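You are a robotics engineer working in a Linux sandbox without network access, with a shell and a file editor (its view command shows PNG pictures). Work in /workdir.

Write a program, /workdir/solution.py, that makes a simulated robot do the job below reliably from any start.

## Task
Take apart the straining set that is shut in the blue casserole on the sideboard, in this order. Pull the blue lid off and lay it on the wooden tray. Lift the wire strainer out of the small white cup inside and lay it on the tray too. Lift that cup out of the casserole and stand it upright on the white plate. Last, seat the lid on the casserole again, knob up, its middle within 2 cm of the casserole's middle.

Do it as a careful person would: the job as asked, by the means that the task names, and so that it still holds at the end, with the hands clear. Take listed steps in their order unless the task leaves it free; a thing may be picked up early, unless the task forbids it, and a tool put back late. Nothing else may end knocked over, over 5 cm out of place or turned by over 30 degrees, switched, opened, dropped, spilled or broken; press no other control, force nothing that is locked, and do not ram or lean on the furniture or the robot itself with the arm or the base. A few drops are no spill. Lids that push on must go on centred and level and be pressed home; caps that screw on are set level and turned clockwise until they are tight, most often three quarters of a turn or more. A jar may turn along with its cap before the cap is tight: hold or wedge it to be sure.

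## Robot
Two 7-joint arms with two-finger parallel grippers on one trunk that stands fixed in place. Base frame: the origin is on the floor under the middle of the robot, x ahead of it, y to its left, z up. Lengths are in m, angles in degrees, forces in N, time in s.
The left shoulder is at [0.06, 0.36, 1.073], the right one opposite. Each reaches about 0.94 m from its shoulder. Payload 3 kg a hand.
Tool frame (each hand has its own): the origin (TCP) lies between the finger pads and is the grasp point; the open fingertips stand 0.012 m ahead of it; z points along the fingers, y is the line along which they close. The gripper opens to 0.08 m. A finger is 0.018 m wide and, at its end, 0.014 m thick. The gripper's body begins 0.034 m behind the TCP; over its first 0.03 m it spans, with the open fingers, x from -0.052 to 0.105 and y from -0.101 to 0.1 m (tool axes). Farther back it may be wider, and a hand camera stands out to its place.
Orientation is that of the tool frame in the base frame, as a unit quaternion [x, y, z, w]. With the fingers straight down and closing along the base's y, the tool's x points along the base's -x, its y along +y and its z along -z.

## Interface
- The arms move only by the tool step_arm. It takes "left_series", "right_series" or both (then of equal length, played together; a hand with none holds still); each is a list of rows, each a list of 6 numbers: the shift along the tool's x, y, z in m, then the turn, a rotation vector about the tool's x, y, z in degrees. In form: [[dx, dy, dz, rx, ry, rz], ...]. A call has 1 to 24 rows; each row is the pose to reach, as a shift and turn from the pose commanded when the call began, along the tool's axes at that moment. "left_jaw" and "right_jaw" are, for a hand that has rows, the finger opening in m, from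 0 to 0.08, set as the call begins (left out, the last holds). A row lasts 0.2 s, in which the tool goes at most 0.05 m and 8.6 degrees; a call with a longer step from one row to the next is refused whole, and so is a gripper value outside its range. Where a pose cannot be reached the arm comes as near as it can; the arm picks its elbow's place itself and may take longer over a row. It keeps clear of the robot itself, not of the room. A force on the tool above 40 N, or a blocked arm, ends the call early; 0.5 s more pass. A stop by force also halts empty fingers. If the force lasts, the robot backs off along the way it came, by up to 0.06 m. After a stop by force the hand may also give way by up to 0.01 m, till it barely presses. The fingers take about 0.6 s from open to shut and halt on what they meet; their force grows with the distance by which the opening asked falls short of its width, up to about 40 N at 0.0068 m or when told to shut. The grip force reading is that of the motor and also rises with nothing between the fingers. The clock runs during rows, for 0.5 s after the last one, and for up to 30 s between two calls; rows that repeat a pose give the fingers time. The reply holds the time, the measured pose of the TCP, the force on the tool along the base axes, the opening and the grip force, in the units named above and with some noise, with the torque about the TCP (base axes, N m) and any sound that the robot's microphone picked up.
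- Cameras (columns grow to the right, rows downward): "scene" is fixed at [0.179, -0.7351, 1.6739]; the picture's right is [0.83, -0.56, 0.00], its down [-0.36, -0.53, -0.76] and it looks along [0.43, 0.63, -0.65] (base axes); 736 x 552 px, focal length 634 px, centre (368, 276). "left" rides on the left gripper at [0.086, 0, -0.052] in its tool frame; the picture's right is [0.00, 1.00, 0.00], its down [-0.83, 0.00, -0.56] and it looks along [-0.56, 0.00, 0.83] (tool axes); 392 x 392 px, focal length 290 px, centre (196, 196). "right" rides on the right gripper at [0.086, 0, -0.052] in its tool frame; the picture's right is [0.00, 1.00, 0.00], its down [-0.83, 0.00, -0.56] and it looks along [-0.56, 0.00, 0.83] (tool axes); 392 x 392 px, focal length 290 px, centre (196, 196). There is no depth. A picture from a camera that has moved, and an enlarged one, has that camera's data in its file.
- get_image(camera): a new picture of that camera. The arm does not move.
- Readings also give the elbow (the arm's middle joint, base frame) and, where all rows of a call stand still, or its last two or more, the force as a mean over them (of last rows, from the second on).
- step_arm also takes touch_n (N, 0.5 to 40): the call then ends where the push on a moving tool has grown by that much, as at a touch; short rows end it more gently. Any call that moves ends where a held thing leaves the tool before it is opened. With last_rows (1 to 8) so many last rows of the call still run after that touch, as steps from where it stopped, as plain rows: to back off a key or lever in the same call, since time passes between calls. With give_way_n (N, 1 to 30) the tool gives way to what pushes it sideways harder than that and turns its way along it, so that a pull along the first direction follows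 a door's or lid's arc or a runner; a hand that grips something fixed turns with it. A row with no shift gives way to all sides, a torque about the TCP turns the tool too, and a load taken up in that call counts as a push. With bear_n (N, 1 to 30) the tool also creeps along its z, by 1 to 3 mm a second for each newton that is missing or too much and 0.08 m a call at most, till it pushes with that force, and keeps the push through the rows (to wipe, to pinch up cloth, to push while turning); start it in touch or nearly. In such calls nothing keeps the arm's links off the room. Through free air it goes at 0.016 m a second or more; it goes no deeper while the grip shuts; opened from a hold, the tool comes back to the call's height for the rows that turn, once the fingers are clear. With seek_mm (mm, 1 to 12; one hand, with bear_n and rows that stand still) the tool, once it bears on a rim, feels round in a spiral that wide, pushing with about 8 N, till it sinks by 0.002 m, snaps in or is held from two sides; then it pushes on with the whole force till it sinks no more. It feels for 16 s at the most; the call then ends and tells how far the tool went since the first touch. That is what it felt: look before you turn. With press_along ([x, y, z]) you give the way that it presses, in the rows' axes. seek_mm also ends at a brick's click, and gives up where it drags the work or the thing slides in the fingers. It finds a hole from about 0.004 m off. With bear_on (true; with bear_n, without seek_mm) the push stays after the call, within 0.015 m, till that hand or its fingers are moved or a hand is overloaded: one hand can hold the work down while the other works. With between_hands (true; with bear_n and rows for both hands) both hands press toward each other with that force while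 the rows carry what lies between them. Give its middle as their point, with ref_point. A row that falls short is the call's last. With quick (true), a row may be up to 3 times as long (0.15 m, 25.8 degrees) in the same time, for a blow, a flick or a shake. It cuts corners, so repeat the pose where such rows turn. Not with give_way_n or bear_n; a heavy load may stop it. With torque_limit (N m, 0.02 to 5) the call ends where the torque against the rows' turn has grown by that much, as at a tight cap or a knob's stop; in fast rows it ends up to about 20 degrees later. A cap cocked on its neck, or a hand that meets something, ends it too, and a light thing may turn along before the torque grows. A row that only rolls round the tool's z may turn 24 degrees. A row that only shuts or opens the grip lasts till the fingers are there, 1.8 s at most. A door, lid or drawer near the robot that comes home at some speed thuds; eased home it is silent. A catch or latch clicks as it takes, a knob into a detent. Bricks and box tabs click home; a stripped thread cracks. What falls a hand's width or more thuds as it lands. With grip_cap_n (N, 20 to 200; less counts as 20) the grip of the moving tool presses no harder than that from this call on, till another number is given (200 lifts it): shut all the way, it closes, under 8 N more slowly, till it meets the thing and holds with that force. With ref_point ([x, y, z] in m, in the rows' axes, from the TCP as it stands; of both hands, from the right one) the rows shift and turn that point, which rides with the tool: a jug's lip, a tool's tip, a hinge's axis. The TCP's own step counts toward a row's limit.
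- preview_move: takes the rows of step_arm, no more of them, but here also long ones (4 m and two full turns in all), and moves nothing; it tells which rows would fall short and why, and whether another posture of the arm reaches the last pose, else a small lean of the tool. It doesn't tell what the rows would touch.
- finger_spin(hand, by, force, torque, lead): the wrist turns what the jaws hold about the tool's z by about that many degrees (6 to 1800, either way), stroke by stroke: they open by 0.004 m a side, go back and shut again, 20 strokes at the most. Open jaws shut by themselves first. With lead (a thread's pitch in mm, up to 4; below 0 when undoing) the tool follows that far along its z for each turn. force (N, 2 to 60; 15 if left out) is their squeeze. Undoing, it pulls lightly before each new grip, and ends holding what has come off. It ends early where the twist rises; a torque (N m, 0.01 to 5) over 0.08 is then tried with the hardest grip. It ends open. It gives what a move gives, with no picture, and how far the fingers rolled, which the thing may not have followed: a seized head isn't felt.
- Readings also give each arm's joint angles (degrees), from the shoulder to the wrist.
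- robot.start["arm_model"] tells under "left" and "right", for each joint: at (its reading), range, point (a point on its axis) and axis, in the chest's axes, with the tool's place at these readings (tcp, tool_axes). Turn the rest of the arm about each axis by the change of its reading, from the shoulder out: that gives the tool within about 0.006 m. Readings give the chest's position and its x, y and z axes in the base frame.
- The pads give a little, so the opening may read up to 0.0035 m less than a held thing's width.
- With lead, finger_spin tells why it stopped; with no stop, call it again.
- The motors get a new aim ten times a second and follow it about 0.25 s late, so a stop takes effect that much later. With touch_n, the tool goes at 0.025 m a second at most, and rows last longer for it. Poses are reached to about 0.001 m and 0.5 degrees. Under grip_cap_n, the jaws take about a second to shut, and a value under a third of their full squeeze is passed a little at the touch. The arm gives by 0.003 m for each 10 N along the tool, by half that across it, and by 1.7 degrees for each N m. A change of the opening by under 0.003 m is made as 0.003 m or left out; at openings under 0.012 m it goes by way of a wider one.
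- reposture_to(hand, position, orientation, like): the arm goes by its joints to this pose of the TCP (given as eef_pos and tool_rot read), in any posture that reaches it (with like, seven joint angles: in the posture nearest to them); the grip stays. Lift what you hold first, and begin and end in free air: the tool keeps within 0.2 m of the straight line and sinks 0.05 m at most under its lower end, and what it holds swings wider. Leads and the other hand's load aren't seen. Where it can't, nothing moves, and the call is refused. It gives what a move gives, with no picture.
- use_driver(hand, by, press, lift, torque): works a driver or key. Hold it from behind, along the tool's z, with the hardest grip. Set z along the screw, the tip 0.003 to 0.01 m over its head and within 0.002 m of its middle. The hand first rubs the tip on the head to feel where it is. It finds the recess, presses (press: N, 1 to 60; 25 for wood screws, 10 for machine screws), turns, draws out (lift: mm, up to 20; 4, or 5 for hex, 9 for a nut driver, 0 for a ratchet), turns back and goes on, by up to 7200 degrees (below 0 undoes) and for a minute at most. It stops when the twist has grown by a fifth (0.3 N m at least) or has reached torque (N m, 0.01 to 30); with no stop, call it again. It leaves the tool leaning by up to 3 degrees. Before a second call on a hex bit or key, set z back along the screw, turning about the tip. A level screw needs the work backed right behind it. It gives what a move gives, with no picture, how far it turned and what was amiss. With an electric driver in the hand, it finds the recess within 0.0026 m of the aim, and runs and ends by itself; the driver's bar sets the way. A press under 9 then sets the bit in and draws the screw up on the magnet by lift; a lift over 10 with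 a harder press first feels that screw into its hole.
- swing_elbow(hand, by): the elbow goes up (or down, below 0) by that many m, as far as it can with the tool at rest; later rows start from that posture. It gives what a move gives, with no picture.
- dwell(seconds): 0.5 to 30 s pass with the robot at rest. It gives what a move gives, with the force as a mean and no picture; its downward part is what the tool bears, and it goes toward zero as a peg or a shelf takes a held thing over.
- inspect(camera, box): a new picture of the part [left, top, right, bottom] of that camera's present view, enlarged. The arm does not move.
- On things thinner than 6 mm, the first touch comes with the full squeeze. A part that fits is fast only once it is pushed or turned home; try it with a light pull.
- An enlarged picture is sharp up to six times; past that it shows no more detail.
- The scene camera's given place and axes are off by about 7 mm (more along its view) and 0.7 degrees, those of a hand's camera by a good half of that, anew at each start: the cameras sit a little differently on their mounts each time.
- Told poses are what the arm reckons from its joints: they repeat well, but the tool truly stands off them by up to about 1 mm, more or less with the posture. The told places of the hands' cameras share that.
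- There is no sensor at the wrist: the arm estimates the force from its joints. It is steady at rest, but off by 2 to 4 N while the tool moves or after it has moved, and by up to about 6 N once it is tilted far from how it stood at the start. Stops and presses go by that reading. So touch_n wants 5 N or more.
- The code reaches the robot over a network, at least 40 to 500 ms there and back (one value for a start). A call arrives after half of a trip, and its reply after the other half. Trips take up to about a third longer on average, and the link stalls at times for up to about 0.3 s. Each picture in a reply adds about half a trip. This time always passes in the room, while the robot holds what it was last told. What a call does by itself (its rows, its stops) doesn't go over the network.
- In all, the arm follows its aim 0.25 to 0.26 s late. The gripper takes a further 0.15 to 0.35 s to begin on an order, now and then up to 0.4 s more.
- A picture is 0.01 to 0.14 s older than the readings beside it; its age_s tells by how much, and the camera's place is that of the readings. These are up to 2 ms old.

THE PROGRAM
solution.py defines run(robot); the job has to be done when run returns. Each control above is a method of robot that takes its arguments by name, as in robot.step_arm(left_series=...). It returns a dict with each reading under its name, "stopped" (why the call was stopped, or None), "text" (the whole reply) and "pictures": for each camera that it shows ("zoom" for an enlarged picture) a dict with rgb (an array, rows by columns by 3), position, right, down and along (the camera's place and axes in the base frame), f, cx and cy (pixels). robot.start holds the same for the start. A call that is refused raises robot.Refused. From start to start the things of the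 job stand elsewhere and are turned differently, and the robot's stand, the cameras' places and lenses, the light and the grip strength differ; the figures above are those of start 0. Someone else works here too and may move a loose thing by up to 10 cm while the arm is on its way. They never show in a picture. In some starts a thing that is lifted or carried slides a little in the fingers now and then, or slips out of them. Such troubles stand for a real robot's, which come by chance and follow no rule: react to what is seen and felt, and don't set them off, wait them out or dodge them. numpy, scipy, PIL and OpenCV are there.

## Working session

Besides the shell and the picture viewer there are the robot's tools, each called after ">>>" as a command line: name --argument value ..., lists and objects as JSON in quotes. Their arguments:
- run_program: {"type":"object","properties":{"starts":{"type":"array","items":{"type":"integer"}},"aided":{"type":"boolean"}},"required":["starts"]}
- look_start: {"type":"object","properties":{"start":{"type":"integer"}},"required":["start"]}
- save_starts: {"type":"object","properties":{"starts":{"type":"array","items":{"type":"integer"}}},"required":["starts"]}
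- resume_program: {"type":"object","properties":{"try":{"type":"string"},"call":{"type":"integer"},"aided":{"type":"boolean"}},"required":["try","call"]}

Start 0 reads:
clock: 0.0
left_eef_pos: [0.4966, 0.2018, 1.1433]
left_tool_rot: [0.0, 1.0, 0.0, 0.0]
left_force: [0.0, 0.0, 0.0]
left_ft_torque: [0.0, 0.0, 0.0]
left_gripper_width: 0.08
left_grasp_force: 0.0
left_joint angles: [9.9, -17.2, 9.0, 126.2, 2.8, 70.8, 17.6]
left_elbow: [0.0419, 0.3501, 1.3991]
right_eef_pos: [0.4964, -0.2222, 1.1911]
right_tool_rot: [0.001, 1.0, 0.001, 0.001]
right_force: [0.0, 0.0, 0.0]
right_ft_torque: [0.0, 0.0, 0.0]
right_gripper_width: 0.08
right_grasp_force: 0.0
right_joint angles: [7.0, -19.0, 9.0, 121.0, 3.1, 77.8, 15.0]
right_elbow: [0.0331, -0.35, 1.3981]
chest position: [-0.0002, 0.0, 1.0732]
chest axes: [[1.0, 0.0004, 0.0], [-0.0004, 1.0, 0.0], [0.0, 0.0, 1.0]]
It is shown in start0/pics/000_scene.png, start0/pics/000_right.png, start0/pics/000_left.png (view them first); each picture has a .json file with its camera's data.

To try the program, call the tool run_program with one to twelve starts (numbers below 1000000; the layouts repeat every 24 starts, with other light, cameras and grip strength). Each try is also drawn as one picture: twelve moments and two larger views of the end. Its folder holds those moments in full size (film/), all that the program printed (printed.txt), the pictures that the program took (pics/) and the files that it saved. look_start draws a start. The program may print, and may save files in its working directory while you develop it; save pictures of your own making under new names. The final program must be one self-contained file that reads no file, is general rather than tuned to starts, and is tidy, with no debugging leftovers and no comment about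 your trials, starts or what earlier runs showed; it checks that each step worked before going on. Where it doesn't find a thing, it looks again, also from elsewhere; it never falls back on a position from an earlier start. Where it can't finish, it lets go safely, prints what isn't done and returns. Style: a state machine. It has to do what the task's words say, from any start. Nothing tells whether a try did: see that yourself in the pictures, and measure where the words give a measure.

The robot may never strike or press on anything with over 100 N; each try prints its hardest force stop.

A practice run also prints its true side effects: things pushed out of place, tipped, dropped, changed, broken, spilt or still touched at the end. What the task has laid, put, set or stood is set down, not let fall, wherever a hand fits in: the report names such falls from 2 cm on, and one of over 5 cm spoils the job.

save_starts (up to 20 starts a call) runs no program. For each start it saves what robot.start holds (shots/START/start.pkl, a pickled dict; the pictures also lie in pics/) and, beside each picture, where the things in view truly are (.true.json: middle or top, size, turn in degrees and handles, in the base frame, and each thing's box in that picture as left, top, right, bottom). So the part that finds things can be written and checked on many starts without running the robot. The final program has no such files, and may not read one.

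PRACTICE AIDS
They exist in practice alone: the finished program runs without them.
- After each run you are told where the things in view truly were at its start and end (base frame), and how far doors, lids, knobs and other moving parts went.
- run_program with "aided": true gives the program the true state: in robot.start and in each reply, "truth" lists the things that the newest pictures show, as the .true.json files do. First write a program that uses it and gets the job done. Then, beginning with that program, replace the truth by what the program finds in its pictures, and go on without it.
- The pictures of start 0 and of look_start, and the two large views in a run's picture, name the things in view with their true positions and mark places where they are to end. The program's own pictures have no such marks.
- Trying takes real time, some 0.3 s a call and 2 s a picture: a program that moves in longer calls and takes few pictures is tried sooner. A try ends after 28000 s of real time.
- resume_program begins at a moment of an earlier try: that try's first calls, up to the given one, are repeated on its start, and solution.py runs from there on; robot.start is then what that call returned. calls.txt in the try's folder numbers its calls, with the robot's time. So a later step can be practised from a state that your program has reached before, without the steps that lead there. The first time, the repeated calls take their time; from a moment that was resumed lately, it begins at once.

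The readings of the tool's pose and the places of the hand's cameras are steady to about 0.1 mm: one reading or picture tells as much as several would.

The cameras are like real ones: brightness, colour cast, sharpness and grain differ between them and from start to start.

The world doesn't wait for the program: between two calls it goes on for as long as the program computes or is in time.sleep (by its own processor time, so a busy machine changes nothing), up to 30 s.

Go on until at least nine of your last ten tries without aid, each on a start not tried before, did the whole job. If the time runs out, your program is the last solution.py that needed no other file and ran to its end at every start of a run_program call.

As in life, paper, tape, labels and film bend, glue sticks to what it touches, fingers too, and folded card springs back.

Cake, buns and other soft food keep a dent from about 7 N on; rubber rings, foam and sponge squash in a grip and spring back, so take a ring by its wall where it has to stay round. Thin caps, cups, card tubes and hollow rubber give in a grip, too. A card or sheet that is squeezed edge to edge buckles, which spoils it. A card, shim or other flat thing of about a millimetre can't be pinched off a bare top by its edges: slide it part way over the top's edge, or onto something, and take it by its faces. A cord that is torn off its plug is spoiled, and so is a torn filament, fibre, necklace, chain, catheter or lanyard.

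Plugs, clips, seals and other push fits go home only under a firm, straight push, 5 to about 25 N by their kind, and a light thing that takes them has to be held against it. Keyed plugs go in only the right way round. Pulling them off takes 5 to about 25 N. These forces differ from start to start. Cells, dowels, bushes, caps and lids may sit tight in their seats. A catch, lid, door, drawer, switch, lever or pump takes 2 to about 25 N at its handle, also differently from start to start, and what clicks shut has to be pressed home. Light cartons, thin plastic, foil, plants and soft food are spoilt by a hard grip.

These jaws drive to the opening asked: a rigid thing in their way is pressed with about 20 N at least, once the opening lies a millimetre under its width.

```bash
cd /workdir; ls -laR . | head -50; cat start0/pics/*.json; nproc; python3 -V; pip list 2>/dev/null
```

```text
.:
total 16
drwxr-xr-x  4 agent agent 4096 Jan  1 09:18 .
drwxr-xr-x 22 root  root  4096 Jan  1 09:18 ..
drwxr-xr-x  2 agent agent 4096 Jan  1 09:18 pics
drwxr-xr-x  3 agent agent 4096 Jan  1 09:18 start0

./pics:
total 8
drwxr-xr-x 2 agent agent 4096 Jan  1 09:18 .
drwxr-xr-x 4 agent agent 4096 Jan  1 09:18 ..

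./start0:
total 12
drwxr-xr-x 3 agent agent 4096 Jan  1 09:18 .
drwxr-xr-x 4 agent agent 4096 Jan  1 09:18 ..
drwxr-xr-x 2 agent agent 4096 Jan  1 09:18 pics

./start0/pics:
total 892
drwxr-xr-x 2 agent agent   4096 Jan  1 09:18 .
drwxr-xr-x 3 agent agent   4096 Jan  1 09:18 ..
-rw-r--r-- 1 agent agent    197 Jan  1  1970 000_left.json
-rw-r--r-- 1 agent agent 217962 Jan  1  1970 000_left.png
-rw-r--r-- 1 agent agent    194 Jan  1  1970 000_right.json
-rw-r--r-- 1 agent agent 185617 Jan  1  1970 000_right.png
-rw-r--r-- 1 agent agent    196 Jan  1  1970 000_scene.json
-rw-r--r-- 1 agent agent 482301 Jan  1  1970 000_scene.png
{"position": [0.4099, 0.2027, 1.1949], "right": [0.0012, 1.0, -0.0011], "down": [0.8273, -0.0005, 0.5618], "along": [0.5618, -0.0015, -0.8273], "f": 290.3, "cx": 196.0, "cy": 196.0, "age_s": 0.088}{"position": [0.4102, -0.2222, 1.244], "right": [0.0033, 1.0, 0.0008], "down": [0.8265, -0.0032, 0.563], "along": [0.563, -0.0012, -0.8265], "f": 290.3, "cx": 196.0, "cy": 196.0, "age_s": 0.074}{"position": [0.179, -0.7351, 1.6739], "right": [0.8253, -0.5647, 0.0], "down": [-0.3648, -0.5331, -0.7634], "along": [0.4311, 0.63, -0.6459], "f": 633.6, "cx": 368.0, "cy": 276.0, "age_s": 0.069}2
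Python 3.13.15
```

View /workdir/start0/pics/000_scene.png

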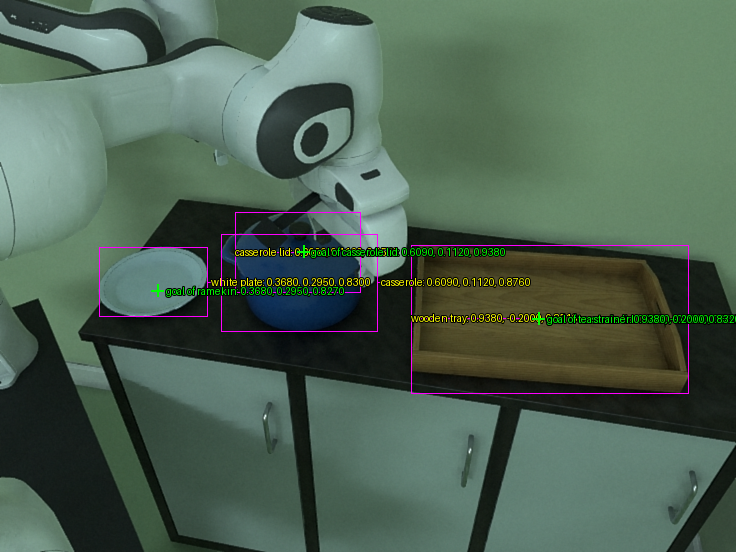

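View /workdir/start0/pics/000_right.png

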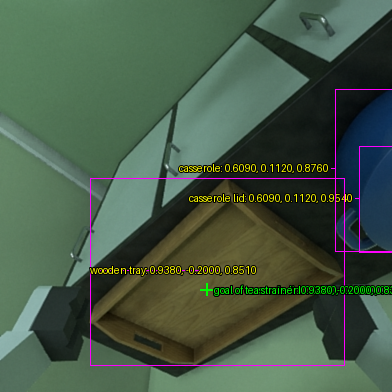

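View /workdir/start0/pics/000_left.png

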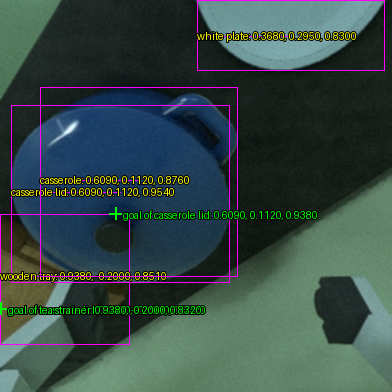

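>>> save_starts --starts '[0,1,2,3,4,5,6,7,8,9,10,11,12,13,14,15,16,17,18,19]'

```text
shots/0: start.pkl, pics/000_scene.true.json, pics/000_right.true.json, pics/000_left.true.json
shots/1: start.pkl, pics/000_scene.true.json, pics/000_right.true.json, pics/000_left.true.json
shots/2: start.pkl, pics/000_scene.true.json, pics/000_right.true.json, pics/000_left.true.json
shots/3: start.pkl, pics/000_scene.true.json, pics/000_right.true.json, pics/000_left.true.json
shots/4: start.pkl, pics/000_scene.true.json, pics/000_right.true.json, pics/000_left.true.json
shots/5: start.pkl, pics/000_scene.true.json, pics/000_right.true.json, pics/000_left.true.json
shots/6: start.pkl, pics/000_scene.true.json, pics/000_right.true.json, pics/000_left.true.json
shots/7: start.pkl, pics/000_scene.true.json, pics/000_right.true.json, pics/000_left.true.json
shots/8: start.pkl, pics/000_scene.true.json, pics/000_right.true.json, pics/000_left.true.json
shots/9: start.pkl, pics/000_scene.true.json, pics/000_right.true.json, pics/000_left.true.json
shots/10: start.pkl, pics/000_scene.true.json, pics/000_right.true.json, pics/000_left.true.json
shots/11: start.pkl, pics/000_scene.true.json, pics/000_right.true.json, pics/000_left.true.json
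shots/12: start.pkl, pics/000_scene.true.json, pics/000_right.true.json, pics/000_left.true.json
shots/13: start.pkl, pics/000_scene.true.json, pics/000_right.true.json, pics/000_left.true.json
shots/14: start.pkl, pics/000_scene.true.json, pics/000_right.true.json, pics/000_left.true.json
shots/15: start.pkl, pics/000_scene.true.json, pics/000_right.true.json, pics/000_left.true.json
shots/16: start.pkl, pics/000_scene.true.json, pics/000_right.true.json, pics/000_left.true.json
shots/17: start.pkl, pics/000_scene.true.json, pics/000_right.true.json, pics/000_left.true.json
shots/18: start.pkl, pics/000_scene.true.json, pics/000_right.true.json, pics/000_left.true.json
shots/19: start.pkl, pics/000_scene.true.json, pics/000_right.true.json, pics/000_left.true.json
```

>>> save_starts --starts '[20,21,22,23,24,25,26,27,28,29,30,31,32,33,34,35,36,37,38,39]'

```text
shots/20: start.pkl, pics/000_scene.true.json, pics/000_right.true.json, pics/000_left.true.json
shots/21: start.pkl, pics/000_scene.true.json, pics/000_right.true.json, pics/000_left.true.json
shots/22: start.pkl, pics/000_scene.true.json, pics/000_right.true.json, pics/000_left.true.json
shots/23: start.pkl, pics/000_scene.true.json, pics/000_right.true.json, pics/000_left.true.json
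shots/24: start.pkl, pics/000_scene.true.json, pics/000_right.true.json, pics/000_left.true.json
shots/25: start.pkl, pics/000_scene.true.json, pics/000_right.true.json, pics/000_left.true.json
shots/26: start.pkl, pics/000_scene.true.json, pics/000_right.true.json, pics/000_left.true.json
shots/27: start.pkl, pics/000_scene.true.json, pics/000_right.true.json, pics/000_left.true.json
shots/28: start.pkl, pics/000_scene.true.json, pics/000_right.true.json, pics/000_left.true.json
shots/29: start.pkl, pics/000_scene.true.json, pics/000_right.true.json, pics/000_left.true.json
shots/30: start.pkl, pics/000_scene.true.json, pics/000_right.true.json, pics/000_left.true.json
shots/31: start.pkl, pics/000_scene.true.json, pics/000_right.true.json, pics/000_left.true.json
shots/32: start.pkl, pics/000_scene.true.json, pics/000_right.true.json, pics/000_left.true.json
shots/33: start.pkl, pics/000_scene.true.json, pics/000_right.true.json, pics/000_left.true.json
shots/34: start.pkl, pics/000_scene.true.json, pics/000_right.true.json, pics/000_left.true.json
shots/35: start.pkl, pics/000_scene.true.json, pics/000_right.true.json, pics/000_left.true.json
shots/36: start.pkl, pics/000_scene.true.json, pics/000_right.true.json, pics/000_left.true.json
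shots/37: start.pkl, pics/000_scene.true.json, pics/000_right.true.json, pics/000_left.true.json
shots/38: start.pkl, pics/000_scene.true.json, pics/000_right.true.json, pics/000_left.true.json
shots/39: start.pkl, pics/000_scene.true.json, pics/000_right.true.json, pics/000_left.true.json
```

```bash
cd /workdir; ls shots/0 shots/0/pics; cat shots/0/pics/000_scene.true.json; echo; python3 -c "
import pickle
d=pickle.load(open('shots/0/start.pkl','rb'))
for k,v in d.items():
    if k=='pictures':
        for c,p in v.items(): print(c,{a:(b if a!='rgb' else b.shape) for a,b in p.items()})
    else: print(k,v)
"; python3 -c "
import cv2,scipy,numpy,PIL;print(cv2.__version__,scipy.__version__,numpy.__version__,PIL.__version__)"; python3 -c "import matplotlib"; python3 -c "import sklearn"; python3 -c "import torch"; which gcc; free -g
```

```text
shots/0:
pics
start.pkl

shots/0/pics:
000_left.json
000_left.png
000_left.true.json
000_right.json
000_right.png
000_right.true.json
000_scene.json
000_scene.png
000_scene.true.json
{"time_s": 0.0, "things": [{"name": "casserole lid", "centre": [0.609, 0.112, 0.954], "size": [0.245, 0.245, 0.06], "yaw": -45.0, "tilt": 0, "foot_top_z": [0.924, 0.985], "handles": [[0.609, 0.112, 0.978]], "box": [235, 212, 360, 292]}, {"name": "wooden tray", "centre": [0.938, -0.2, 0.851], "size": [0.46, 0.31, 0.062], "yaw": 140.0, "tilt": 0, "foot_top_z": [0.82, 0.882], "handles": [[1.111, -0.343, 0.876], [0.766, -0.056, 0.876]], "box": [411, 245, 688, 393]}, {"name": "white plate", "centre": [0.368, 0.295, 0.83], "size": [0.21, 0.21, 0.021], "yaw": -129.0, "tilt": 0, "foot_top_z": [0.82, 0.841], "box": [99, 247, 207, 316]}, {"name": "casserole", "centre": [0.609, 0.112, 0.876], "size": [0.308, 0.243, 0.111], "yaw": -45.0, "tilt": 0, "foot_top_z":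 [0.82, 0.931], "handles": [[0.712, 0.009, 0.915], [0.507, 0.214, 0.915]], "box": [221, 234, 377, 331]}]}
stopped None
text clock: 0.0
left_eef_pos: [0.4966, 0.2018, 1.1433]
left_tool_rot: [0.0, 1.0, 0.0, 0.0]
left_force: [0.0, 0.0, 0.0]
left_ft_torque: [0.0, 0.0, 0.0]
left_gripper_width: 0.08
left_grasp_force: 0.0
left_joint angles: [9.9, -17.2, 9.0, 126.2, 2.8, 70.8, 17.6]
left_elbow: [0.0419, 0.3501, 1.3991]
right_eef_pos: [0.4964, -0.2222, 1.1911]
right_tool_rot: [0.001, 1.0, 0.001, 0.001]
right_force: [0.0, 0.0, 0.0]
right_ft_torque: [0.0, 0.0, 0.0]
right_gripper_width: 0.08
right_grasp_force: 0.0
right_joint angles: [7.0, -19.0, 9.0, 121.0, 3.1, 77.8, 15.0]
right_elbow: [0.0331, -0.35, 1.3981]
chest position: [-0.0002, 0.0, 1.0732]
chest axes: [[1.0, 0.0004, 0.0], [-0.0004, 1.0, 0.0], [0.0, 0.0, 1.0]]
clock 0.0
left_eef_pos [0.4966, 0.2018, 1.1433]
left_tool_rot [0.0, 1.0, 0.0, 0.0]
left_force [0.0, 0.0, 0.0]
left_ft_torque [0.0, 0.0, 0.0]
left_gripper_width 0.08
left_grasp_force 0.0
left_joint angles [9.9, -17.2, 9.0, 126.2, 2.8, 70.8, 17.6]
left_elbow [0.0419, 0.3501, 1.3991]
right_eef_pos [0.4964, -0.2222, 1.1911]
right_tool_rot [0.001, 1.0, 0.001, 0.001]
right_force [0.0, 0.0, 0.0]
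right_ft_torque [0.0, 0.0, 0.0]
right_gripper_width 0.08
right_grasp_force 0.0
right_joint angles [7.0, -19.0, 9.0, 121.0, 3.1, 77.8, 15.0]
right_elbow [0.0331, -0.35, 1.3981]
chest position [-0.0002, 0.0, 1.0732]
chest axes [[1.0, 0.0004, 0.0], [-0.0004, 1.0, 0.0], [0.0, 0.0, 1.0]]
scene {'position': array([ 0.179 , -0.7351,  1.6739]), 'right': array([ 0.8253, -0.5647,  0.    ]), 'down': array([-0.3648, -0.5331, -0.7634]), 'along': array([ 0.4311,  0.63  , -0.6459]), 'f': 633.6, 'cx': 368.0, 'cy': 276.0, 'age_s': 0.069, 'rgb': (552, 736, 3)}
right {'position': array([ 0.4102, -0.2222,  1.244 ]), 'right': array([3.3e-03, 1.0e+00, 8.0e-04]), 'down': array([ 0.8265, -0.0032,  0.563 ]), 'along': array([ 0.563 , -0.0012, -0.8265]), 'f': 290.3, 'cx': 196.0, 'cy': 196.0, 'age_s': 0.074, 'rgb': (392, 392, 3)}
left {'position': array([0.4099, 0.2027, 1.1949]), 'right': array([ 0.0012,  1.    , -0.0011]), 'down': array([ 8.273e-01, -5.000e-04,  5.618e-01]), 'along': array([ 0.5618, -0.0015, -0.8273]), 'f': 290.3, 'cx': 196.0, 'cy': 196.0, 'age_s': 0.088, 'rgb': (392, 392, 3)}
arm_model {'left': {'at': [9.92, -17.19, 8.97, 126.23, 2.82, 70.8, 17.59], 'range': [[-164.0, 164.0], [-99.0, 99.0], [-164.0, 164.0], [6.0, 174.0], [-164.0, 164.0], [-33.0, 179.0], [-209.0, 119.0]], 'point': [[0.06, 0.36, 0.0], [0.06, 0.36, 0.0], [-0.032, 0.3761, 0.3019], [0.0425, 0.35, 0.326], [0.4128, 0.2284, 0.2774], [0.4128, 0.2284, 0.2774], [0.4967, 0.2019, 0.1704]], 'axis': [[0.0, 0.0, -1.0], [0.1723, 0.985, 0.0], [0.291, -0.0509, -0.9554], [0.317, 0.9473, 0.0461], [-0.9002, 0.2852, 0.3292], [0.3019, 0.9533, -0.0004], [0.0004, 0.0003, 1.0]], 'slides': [False, False, False, False, False, False, False], 'tcp': [0.4966, 0.2018, 0.0704], 'tool_axes': [[-1.0, -0.0003, 0.0004], [-0.0003, 1.0, -0.0003], [-0.0004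, -0.0003, -1.0]]}, 'right': {'at': [6.96, -19.03, 9.04, 120.99, 3.06, 77.76, 14.98], 'range': [[-164.0, 164.0], [-99.0, 99.0], [-164.0, 164.0], [6.0, 174.0], [-164.0, 164.0], [-33.0, 179.0], [-209.0, 119.0]], 'point': [[0.06, -0.36, 0.0], [0.06, -0.36, 0.0], [-0.0423, -0.3725, 0.2987], [0.0326, -0.3503, 0.3253], [0.4111, -0.2452, 0.3249], [0.4111, -0.2452, 0.3249], [0.4962, -0.2225, 0.2181]], 'axis': [[0.0, 0.0, 1.0], [-0.1212, 0.9926, 0.0], [-0.3236, -0.0395, 0.9454], [-0.2672, 0.9623, -0.0512], [0.9448, 0.2511, -0.2107], [-0.2567, 0.9665, 0.001], [0.001, 0.0013, -1.0]], 'slides': [False, False, False, False, False, False, False], 'tcp': [0.4963, -0.2224, 0.1181], 'tool_axes': [[-1.0, 0.0018, -0.001], [0.0018, 1.0, 0.0013], [0.001, 0.0013, -1.0]]}}
4.12.0 1.16.1 2.3.5 12.3.0
               total        used        free      shared  buff/cache   available
Mem:               3           0           3           0           0           3
Swap:              0           0           0Traceback (most recent call last):
  File "<string>", line 1, in <module>
    import matplotlib
ModuleNotFoundError: No module named 'matplotlib'
Traceback (most recent call last):
  File "<string>", line 1, in <module>
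    import sklearn
ModuleNotFoundError: No module named 'sklearn'
Traceback (most recent call last):
  File "<string>", line 1, in <module>
    import torch
ModuleNotFoundError: No module named 'torch'
which: no gcc in (/usr/local/sbin:/usr/local/bin:/usr/sbin:/usr/bin:/sbin:/bin)
```

```bash
cd /workdir; mkdir -p tools view; cat > tools/montage.py <<'E'
import pickle,numpy as np,cv2,sys
def load(s): return pickle.load(open(f'/workdir/shots/{s}/start.pkl','rb'))
def grid(ims,n):
    h=max(i.shape[0] for i in ims);w=max(i.shape[1] for i in ims)
    rows=(len(ims)+n-1)//n
    G=np.zeros((rows*h,n*w,3),np.uint8)
    for k,i in enumerate(ims):
        G[k//n*h:k//n*h+i.shape[0],k%n*w:k%n*w+i.shape[1]]=i
    return G
if __name__=='__main__':
    for g in range(4):
        ims=[]
        for s in range(g*6,g*6+6):
            im=load(s)['pictures']['scene']['rgb'][:,:,::-1].copy()
            cv2.putText(im,str(s),(10,30),0,1,(0,0,255),2)
            ims.append(im)
        cv2.imwrite(f'view/scenes{g}.png',grid(ims,3))
E
python3 tools/montage.py
```

```text
(no output)
```

View /workdir/view/scenes0.png

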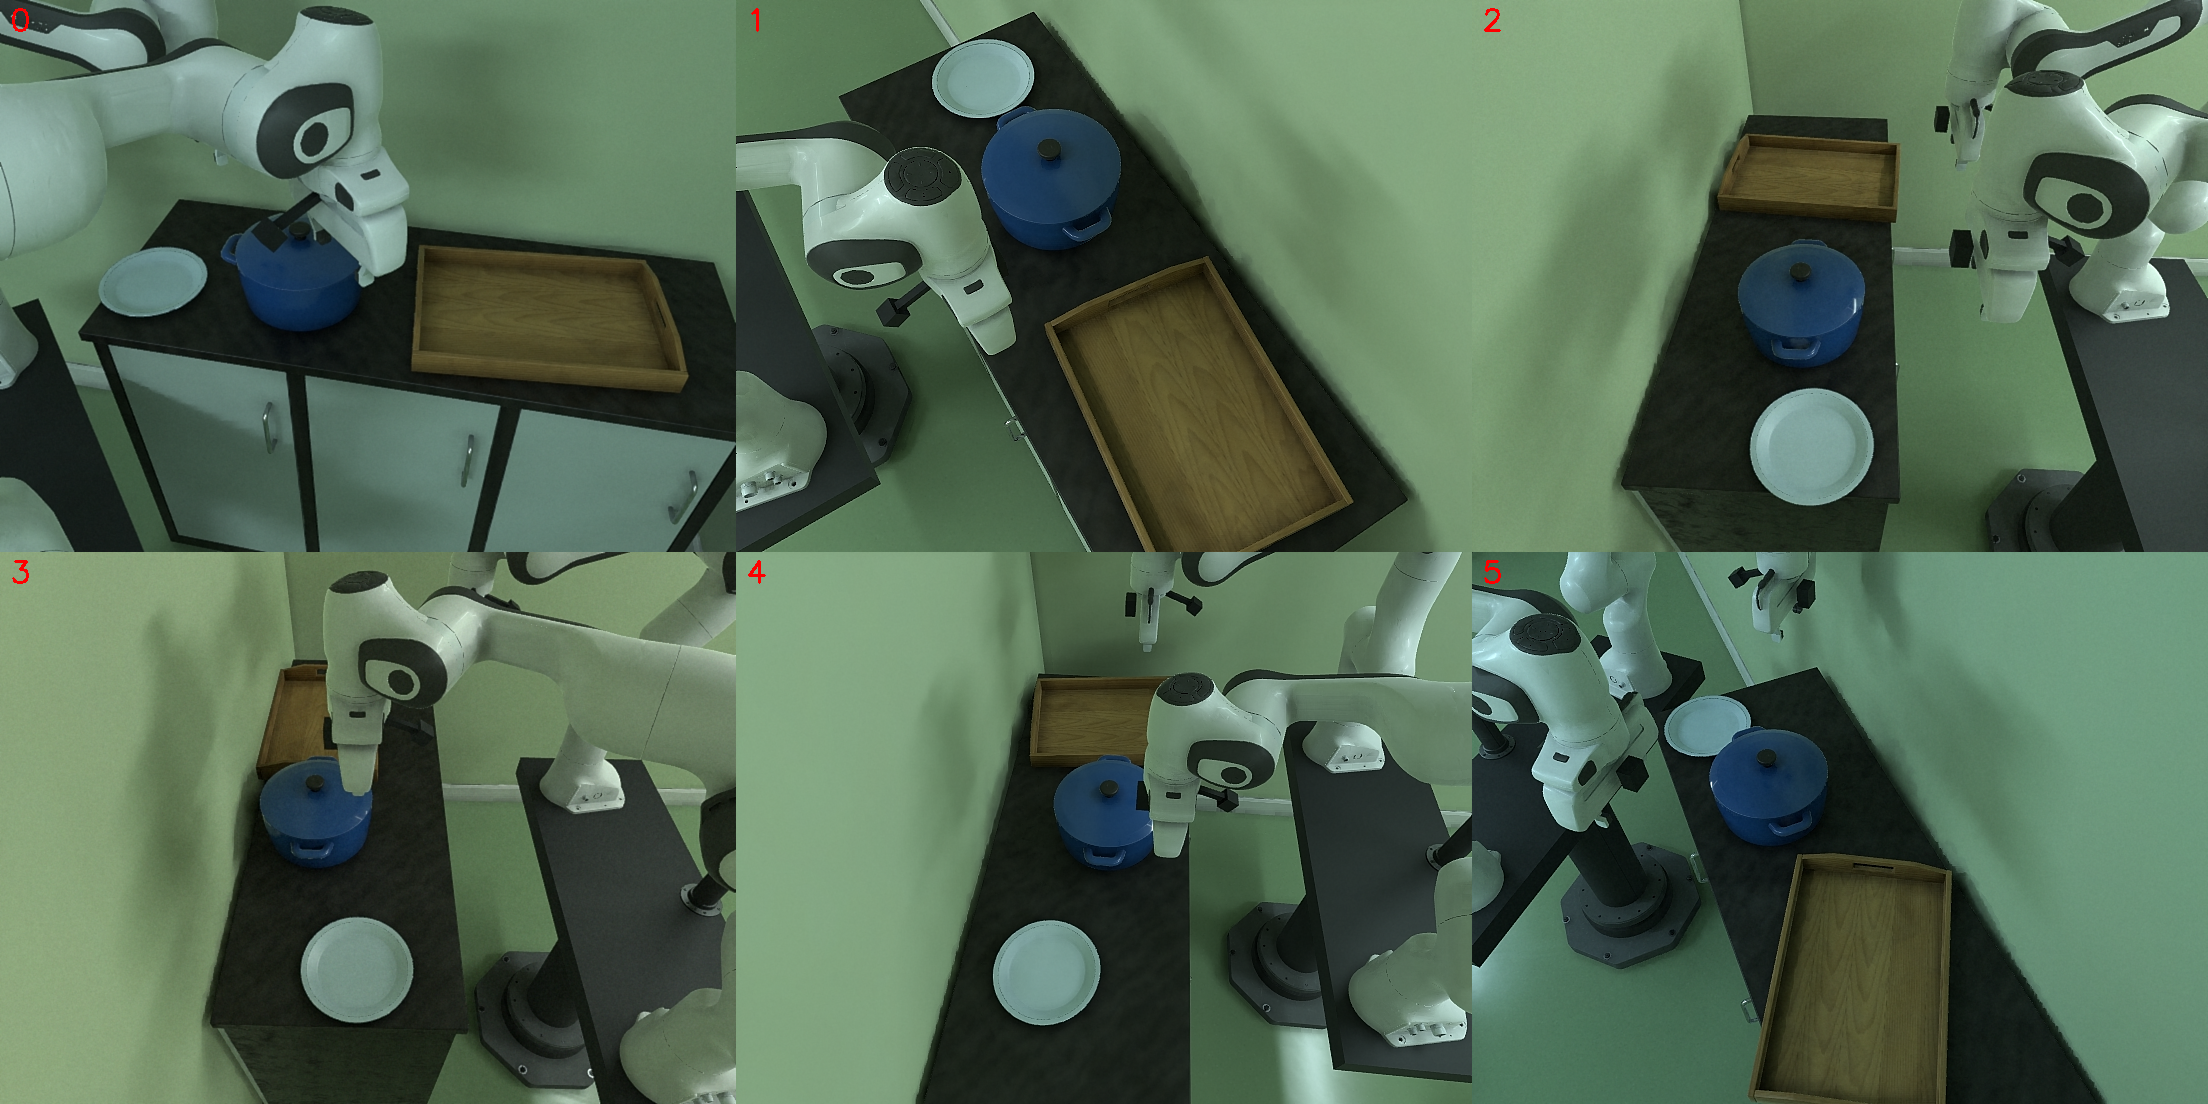

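View /workdir/view/scenes1.png

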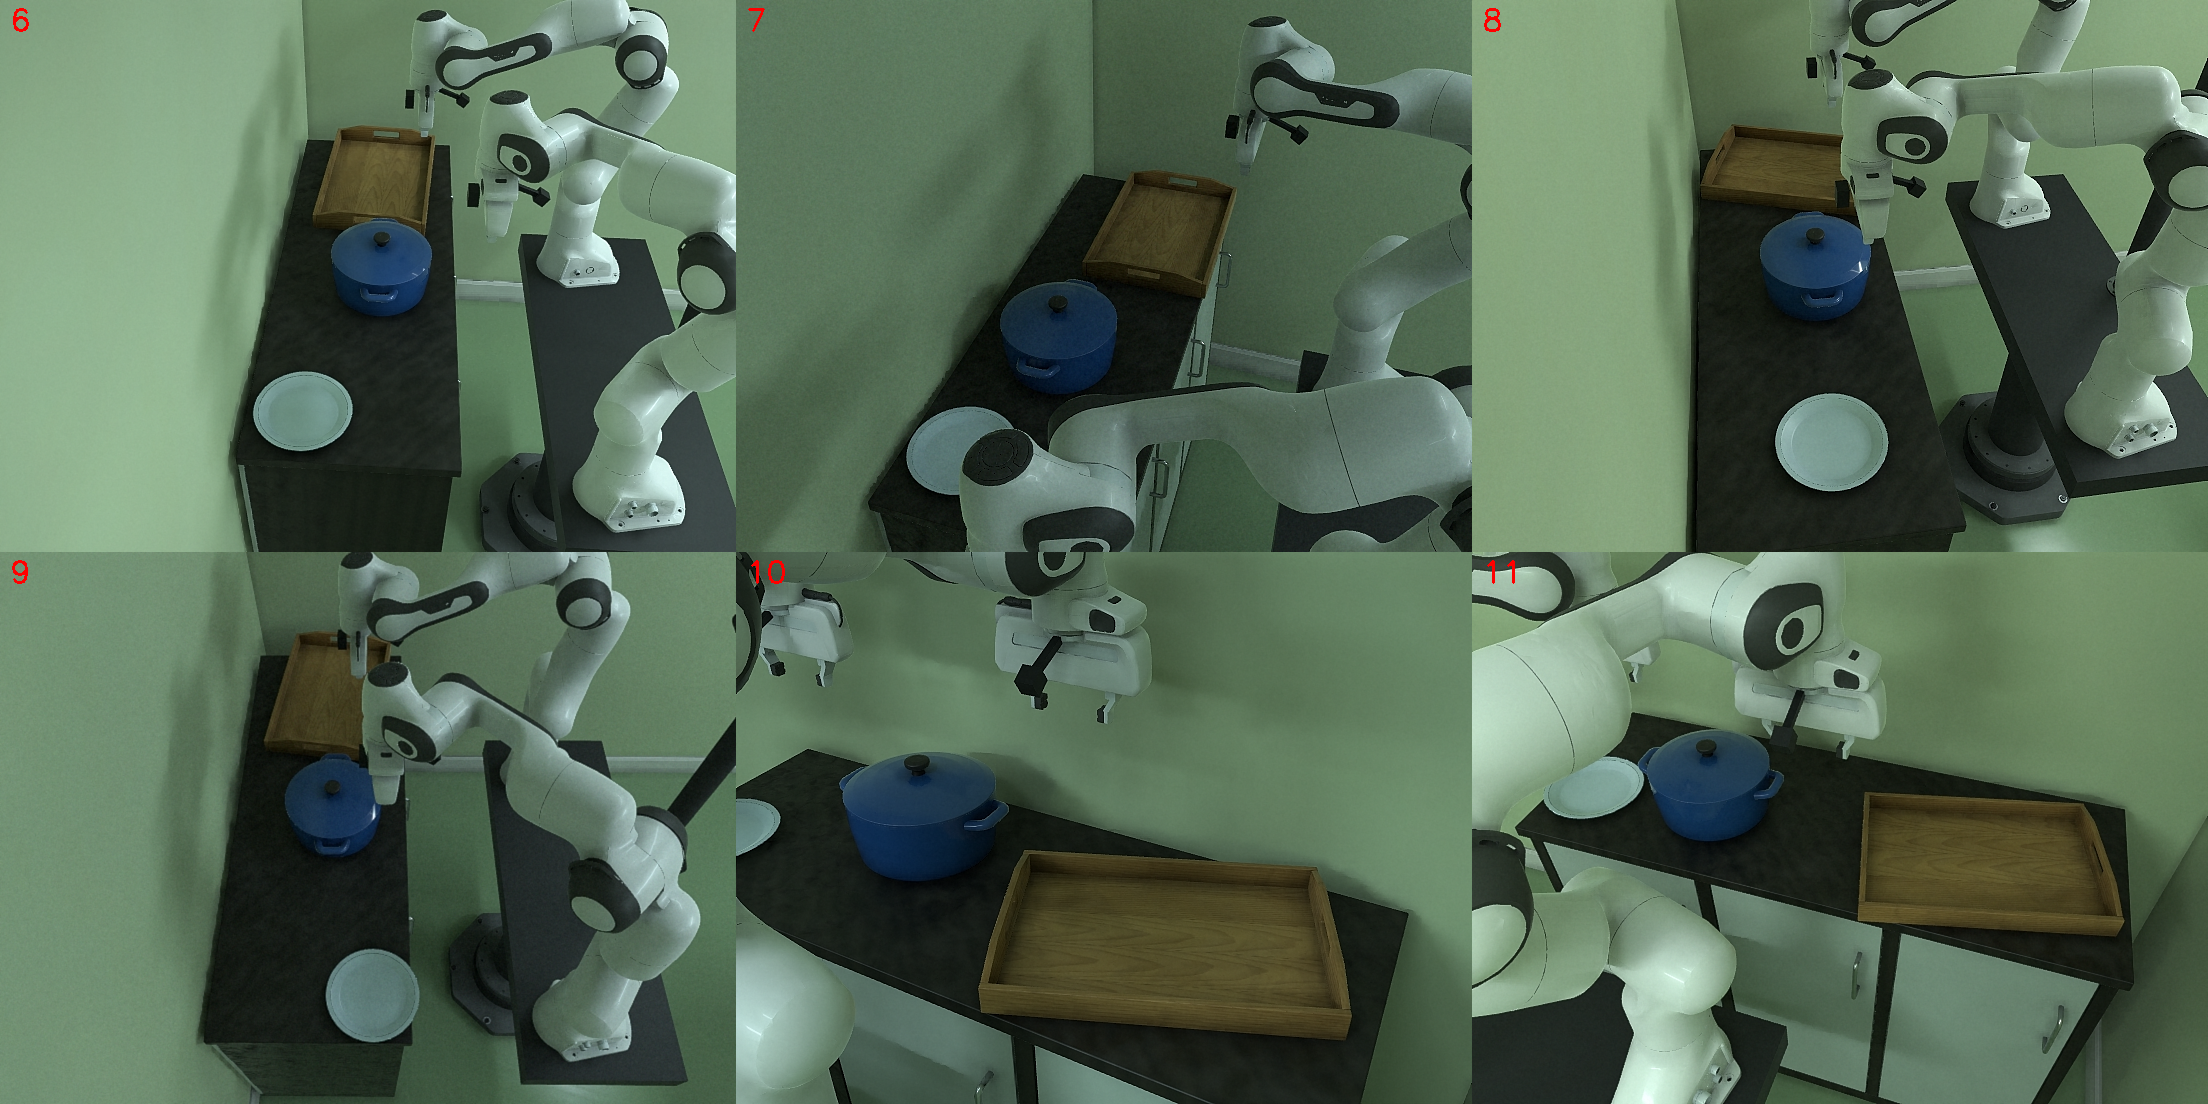

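View /workdir/view/scenes2.png

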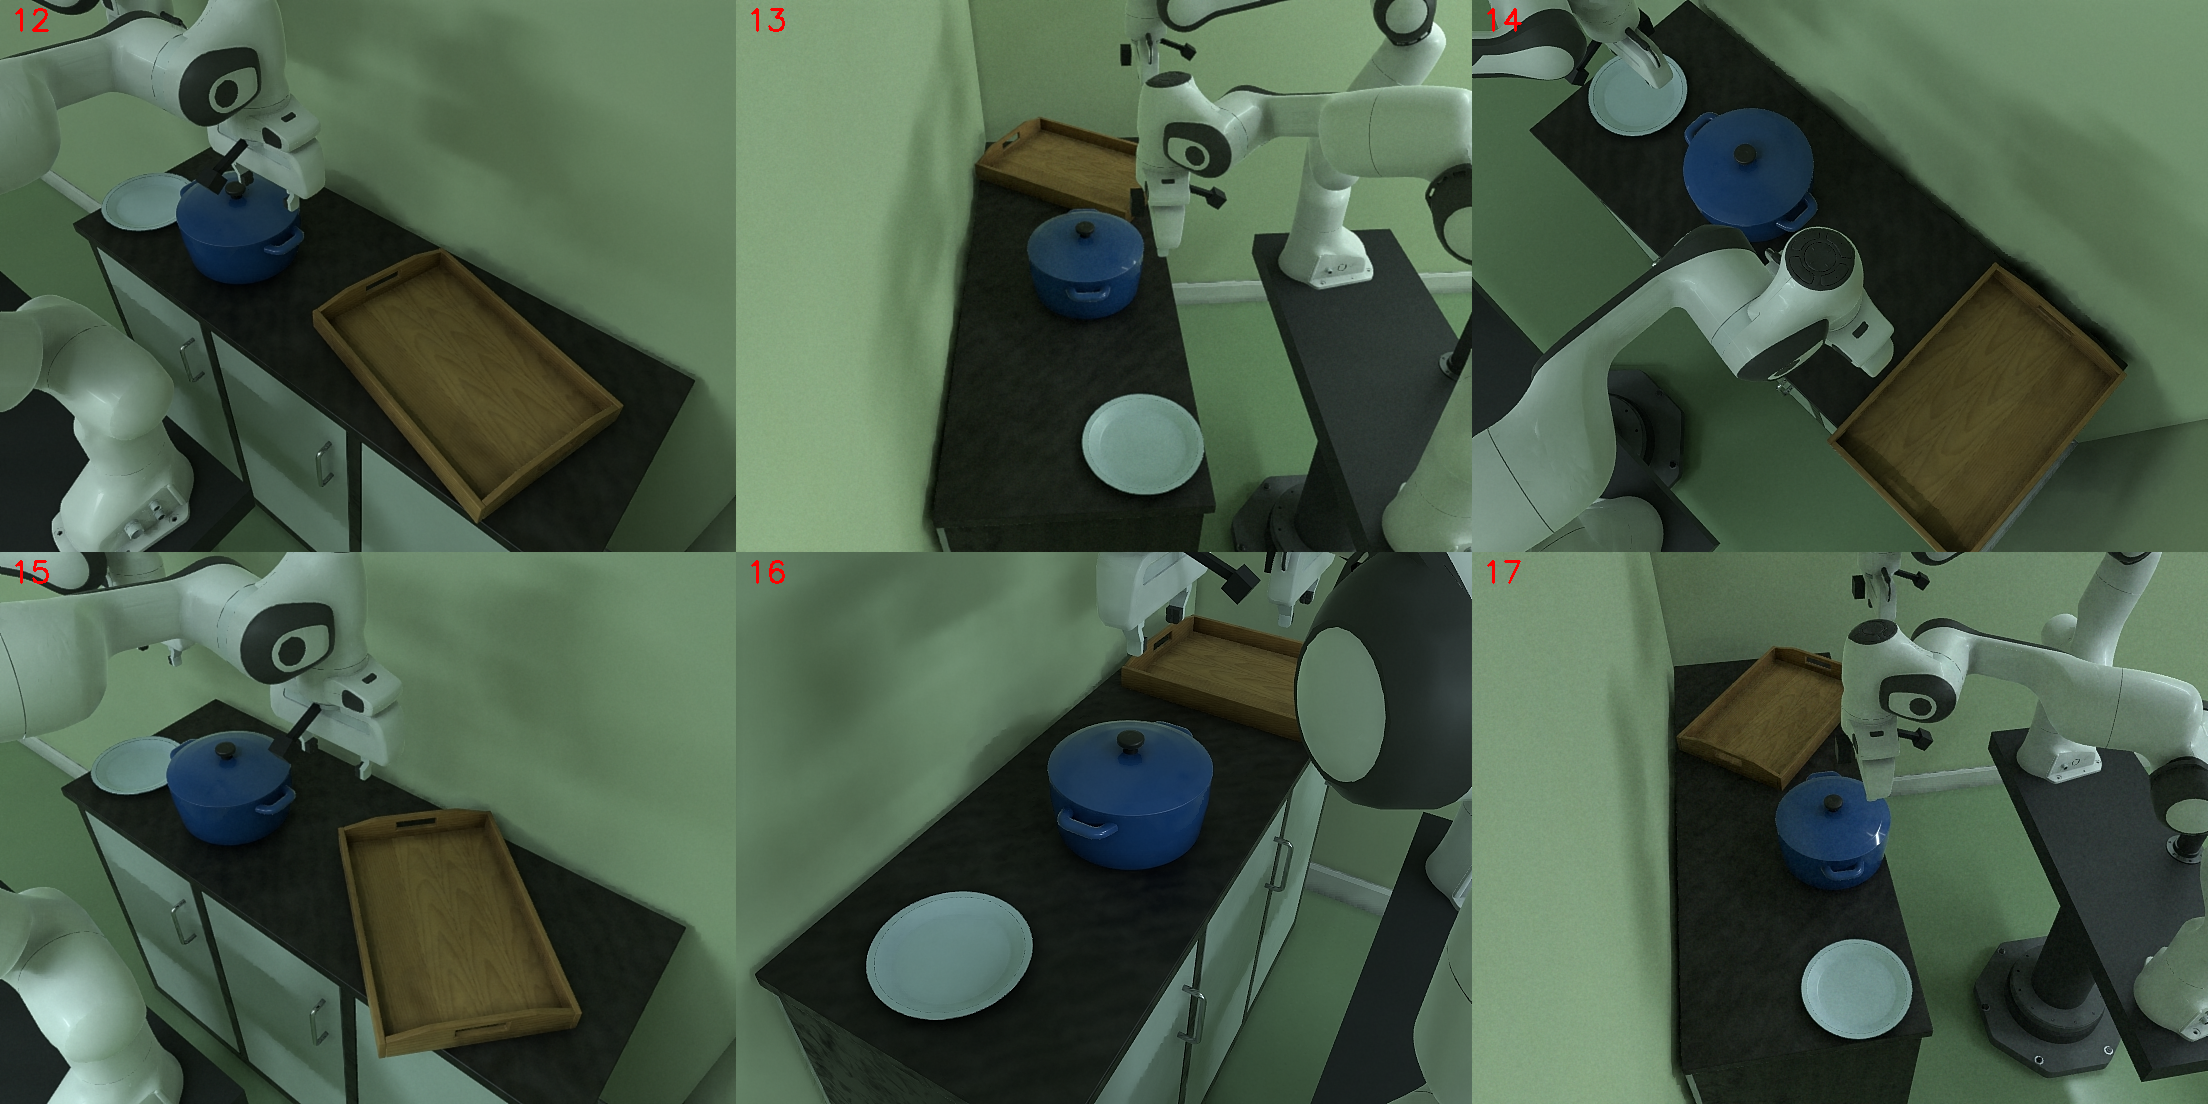

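View /workdir/view/scenes3.png

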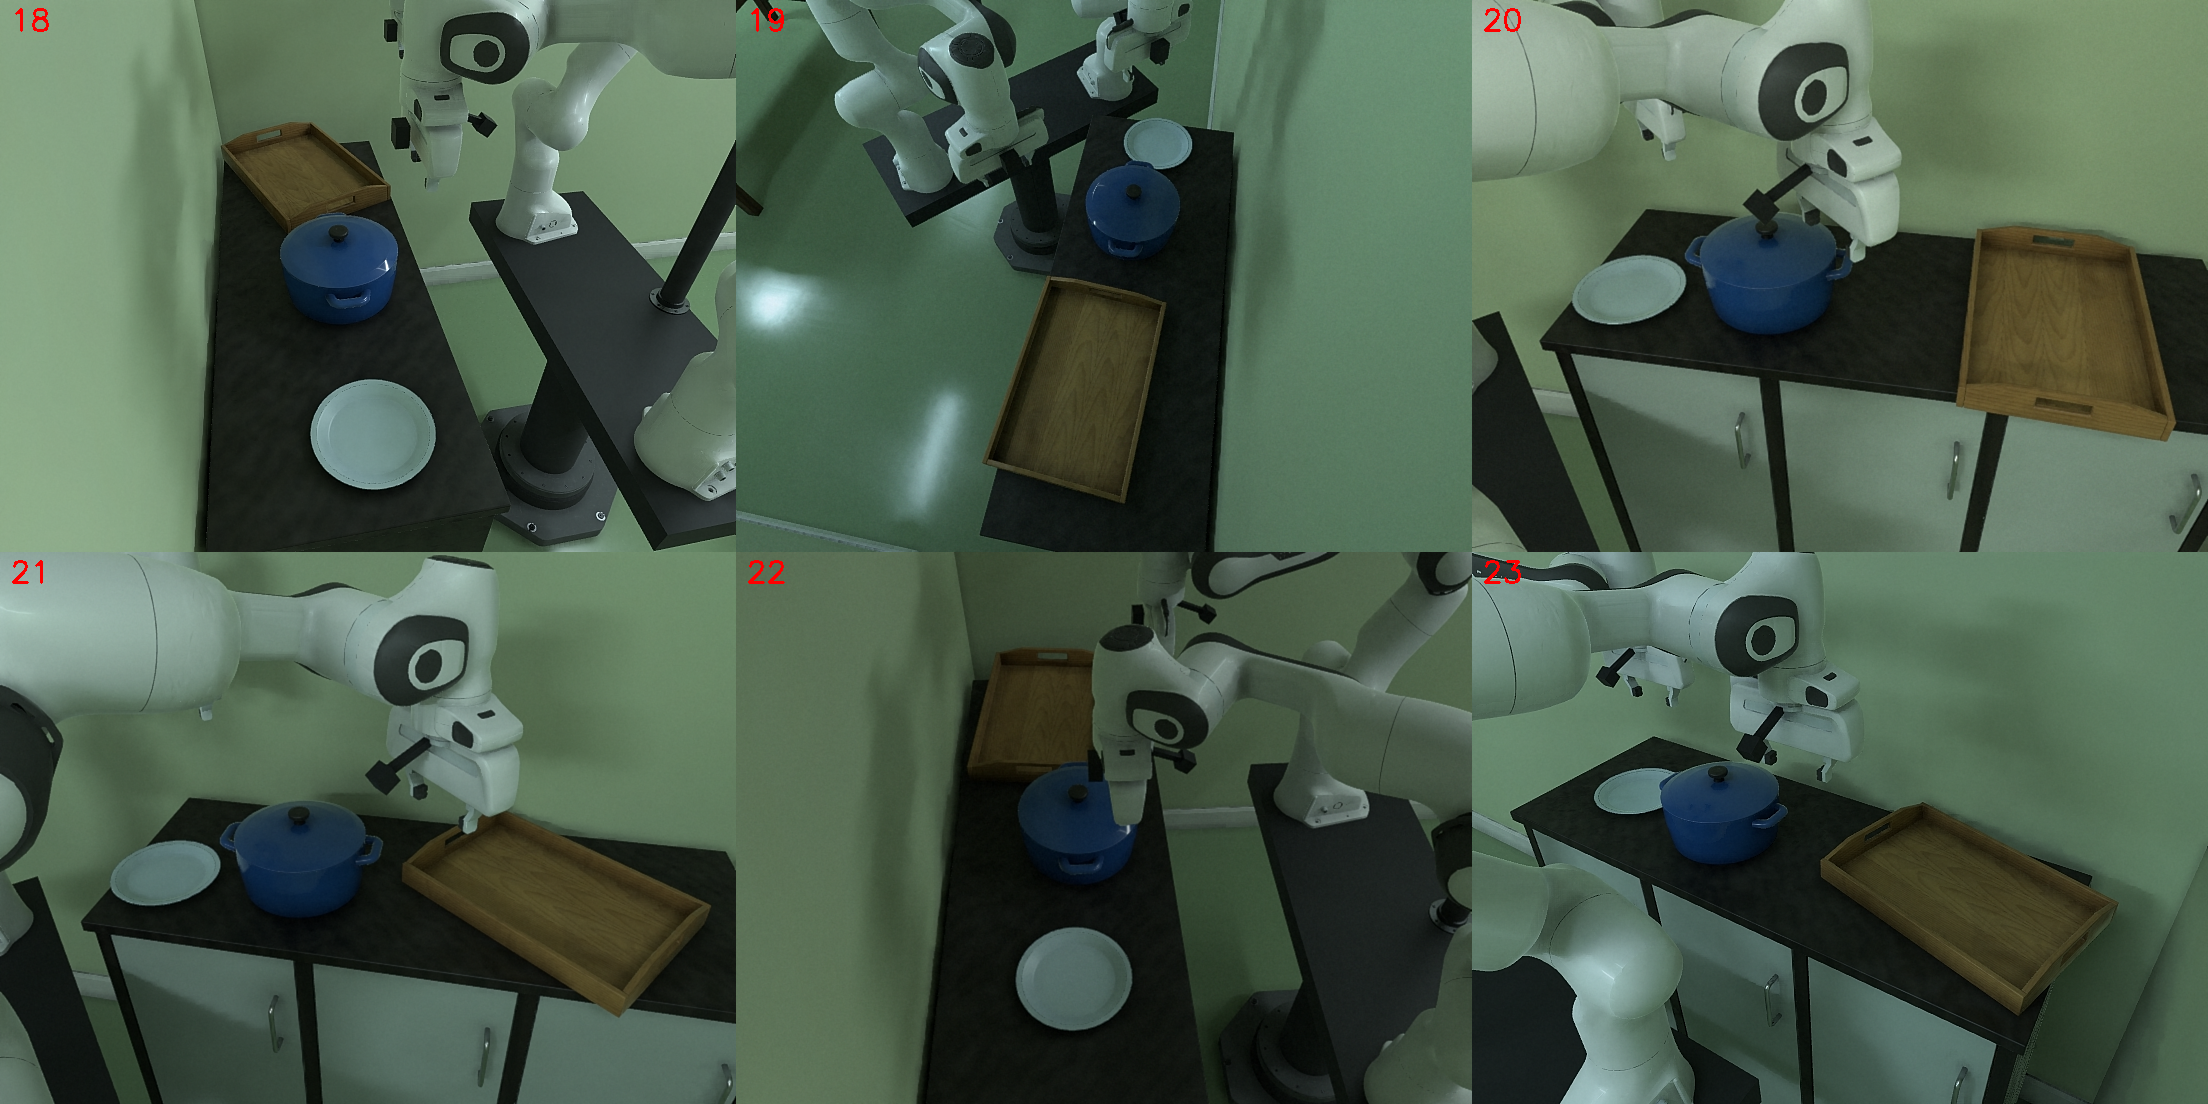

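```bash
cd /workdir; cat > tools/truth.py <<'E'
import json,pickle
def truth(s):
    T={}
    for c in ('scene','left','right'):
        for t in json.load(open(f'/workdir/shots/{s}/pics/000_{c}.true.json'))['things']:
            T.setdefault(t['name'],t)
    return T
if __name__=='__main__':
    for s in range(40):
        T=truth(s)
        d=pickle.load(open(f'/workdir/shots/{s}/start.pkl','rb'))
        print(s,d['left_eef_pos'],d['right_eef_pos'],d['chest position'],d['scene']['position'],d['scene']['f'],d['left']['f'])
        for n,t in sorted(T.items()): print('    ',n,t['centre'],t['size'],t['yaw'],t['foot_top_z'],t.get('handles'))
E
python3 tools/truth.py | head -150
```

```text
Traceback (most recent call last):
  File "/workdir/tools/truth.py", line 12, in <module>
    print(s,d['left_eef_pos'],d['right_eef_pos'],d['chest position'],d['scene']['position'],d['scene']['f'],d['left']['f'])
                                                                     ~^^^^^^^^^
KeyError: 'scene'
```

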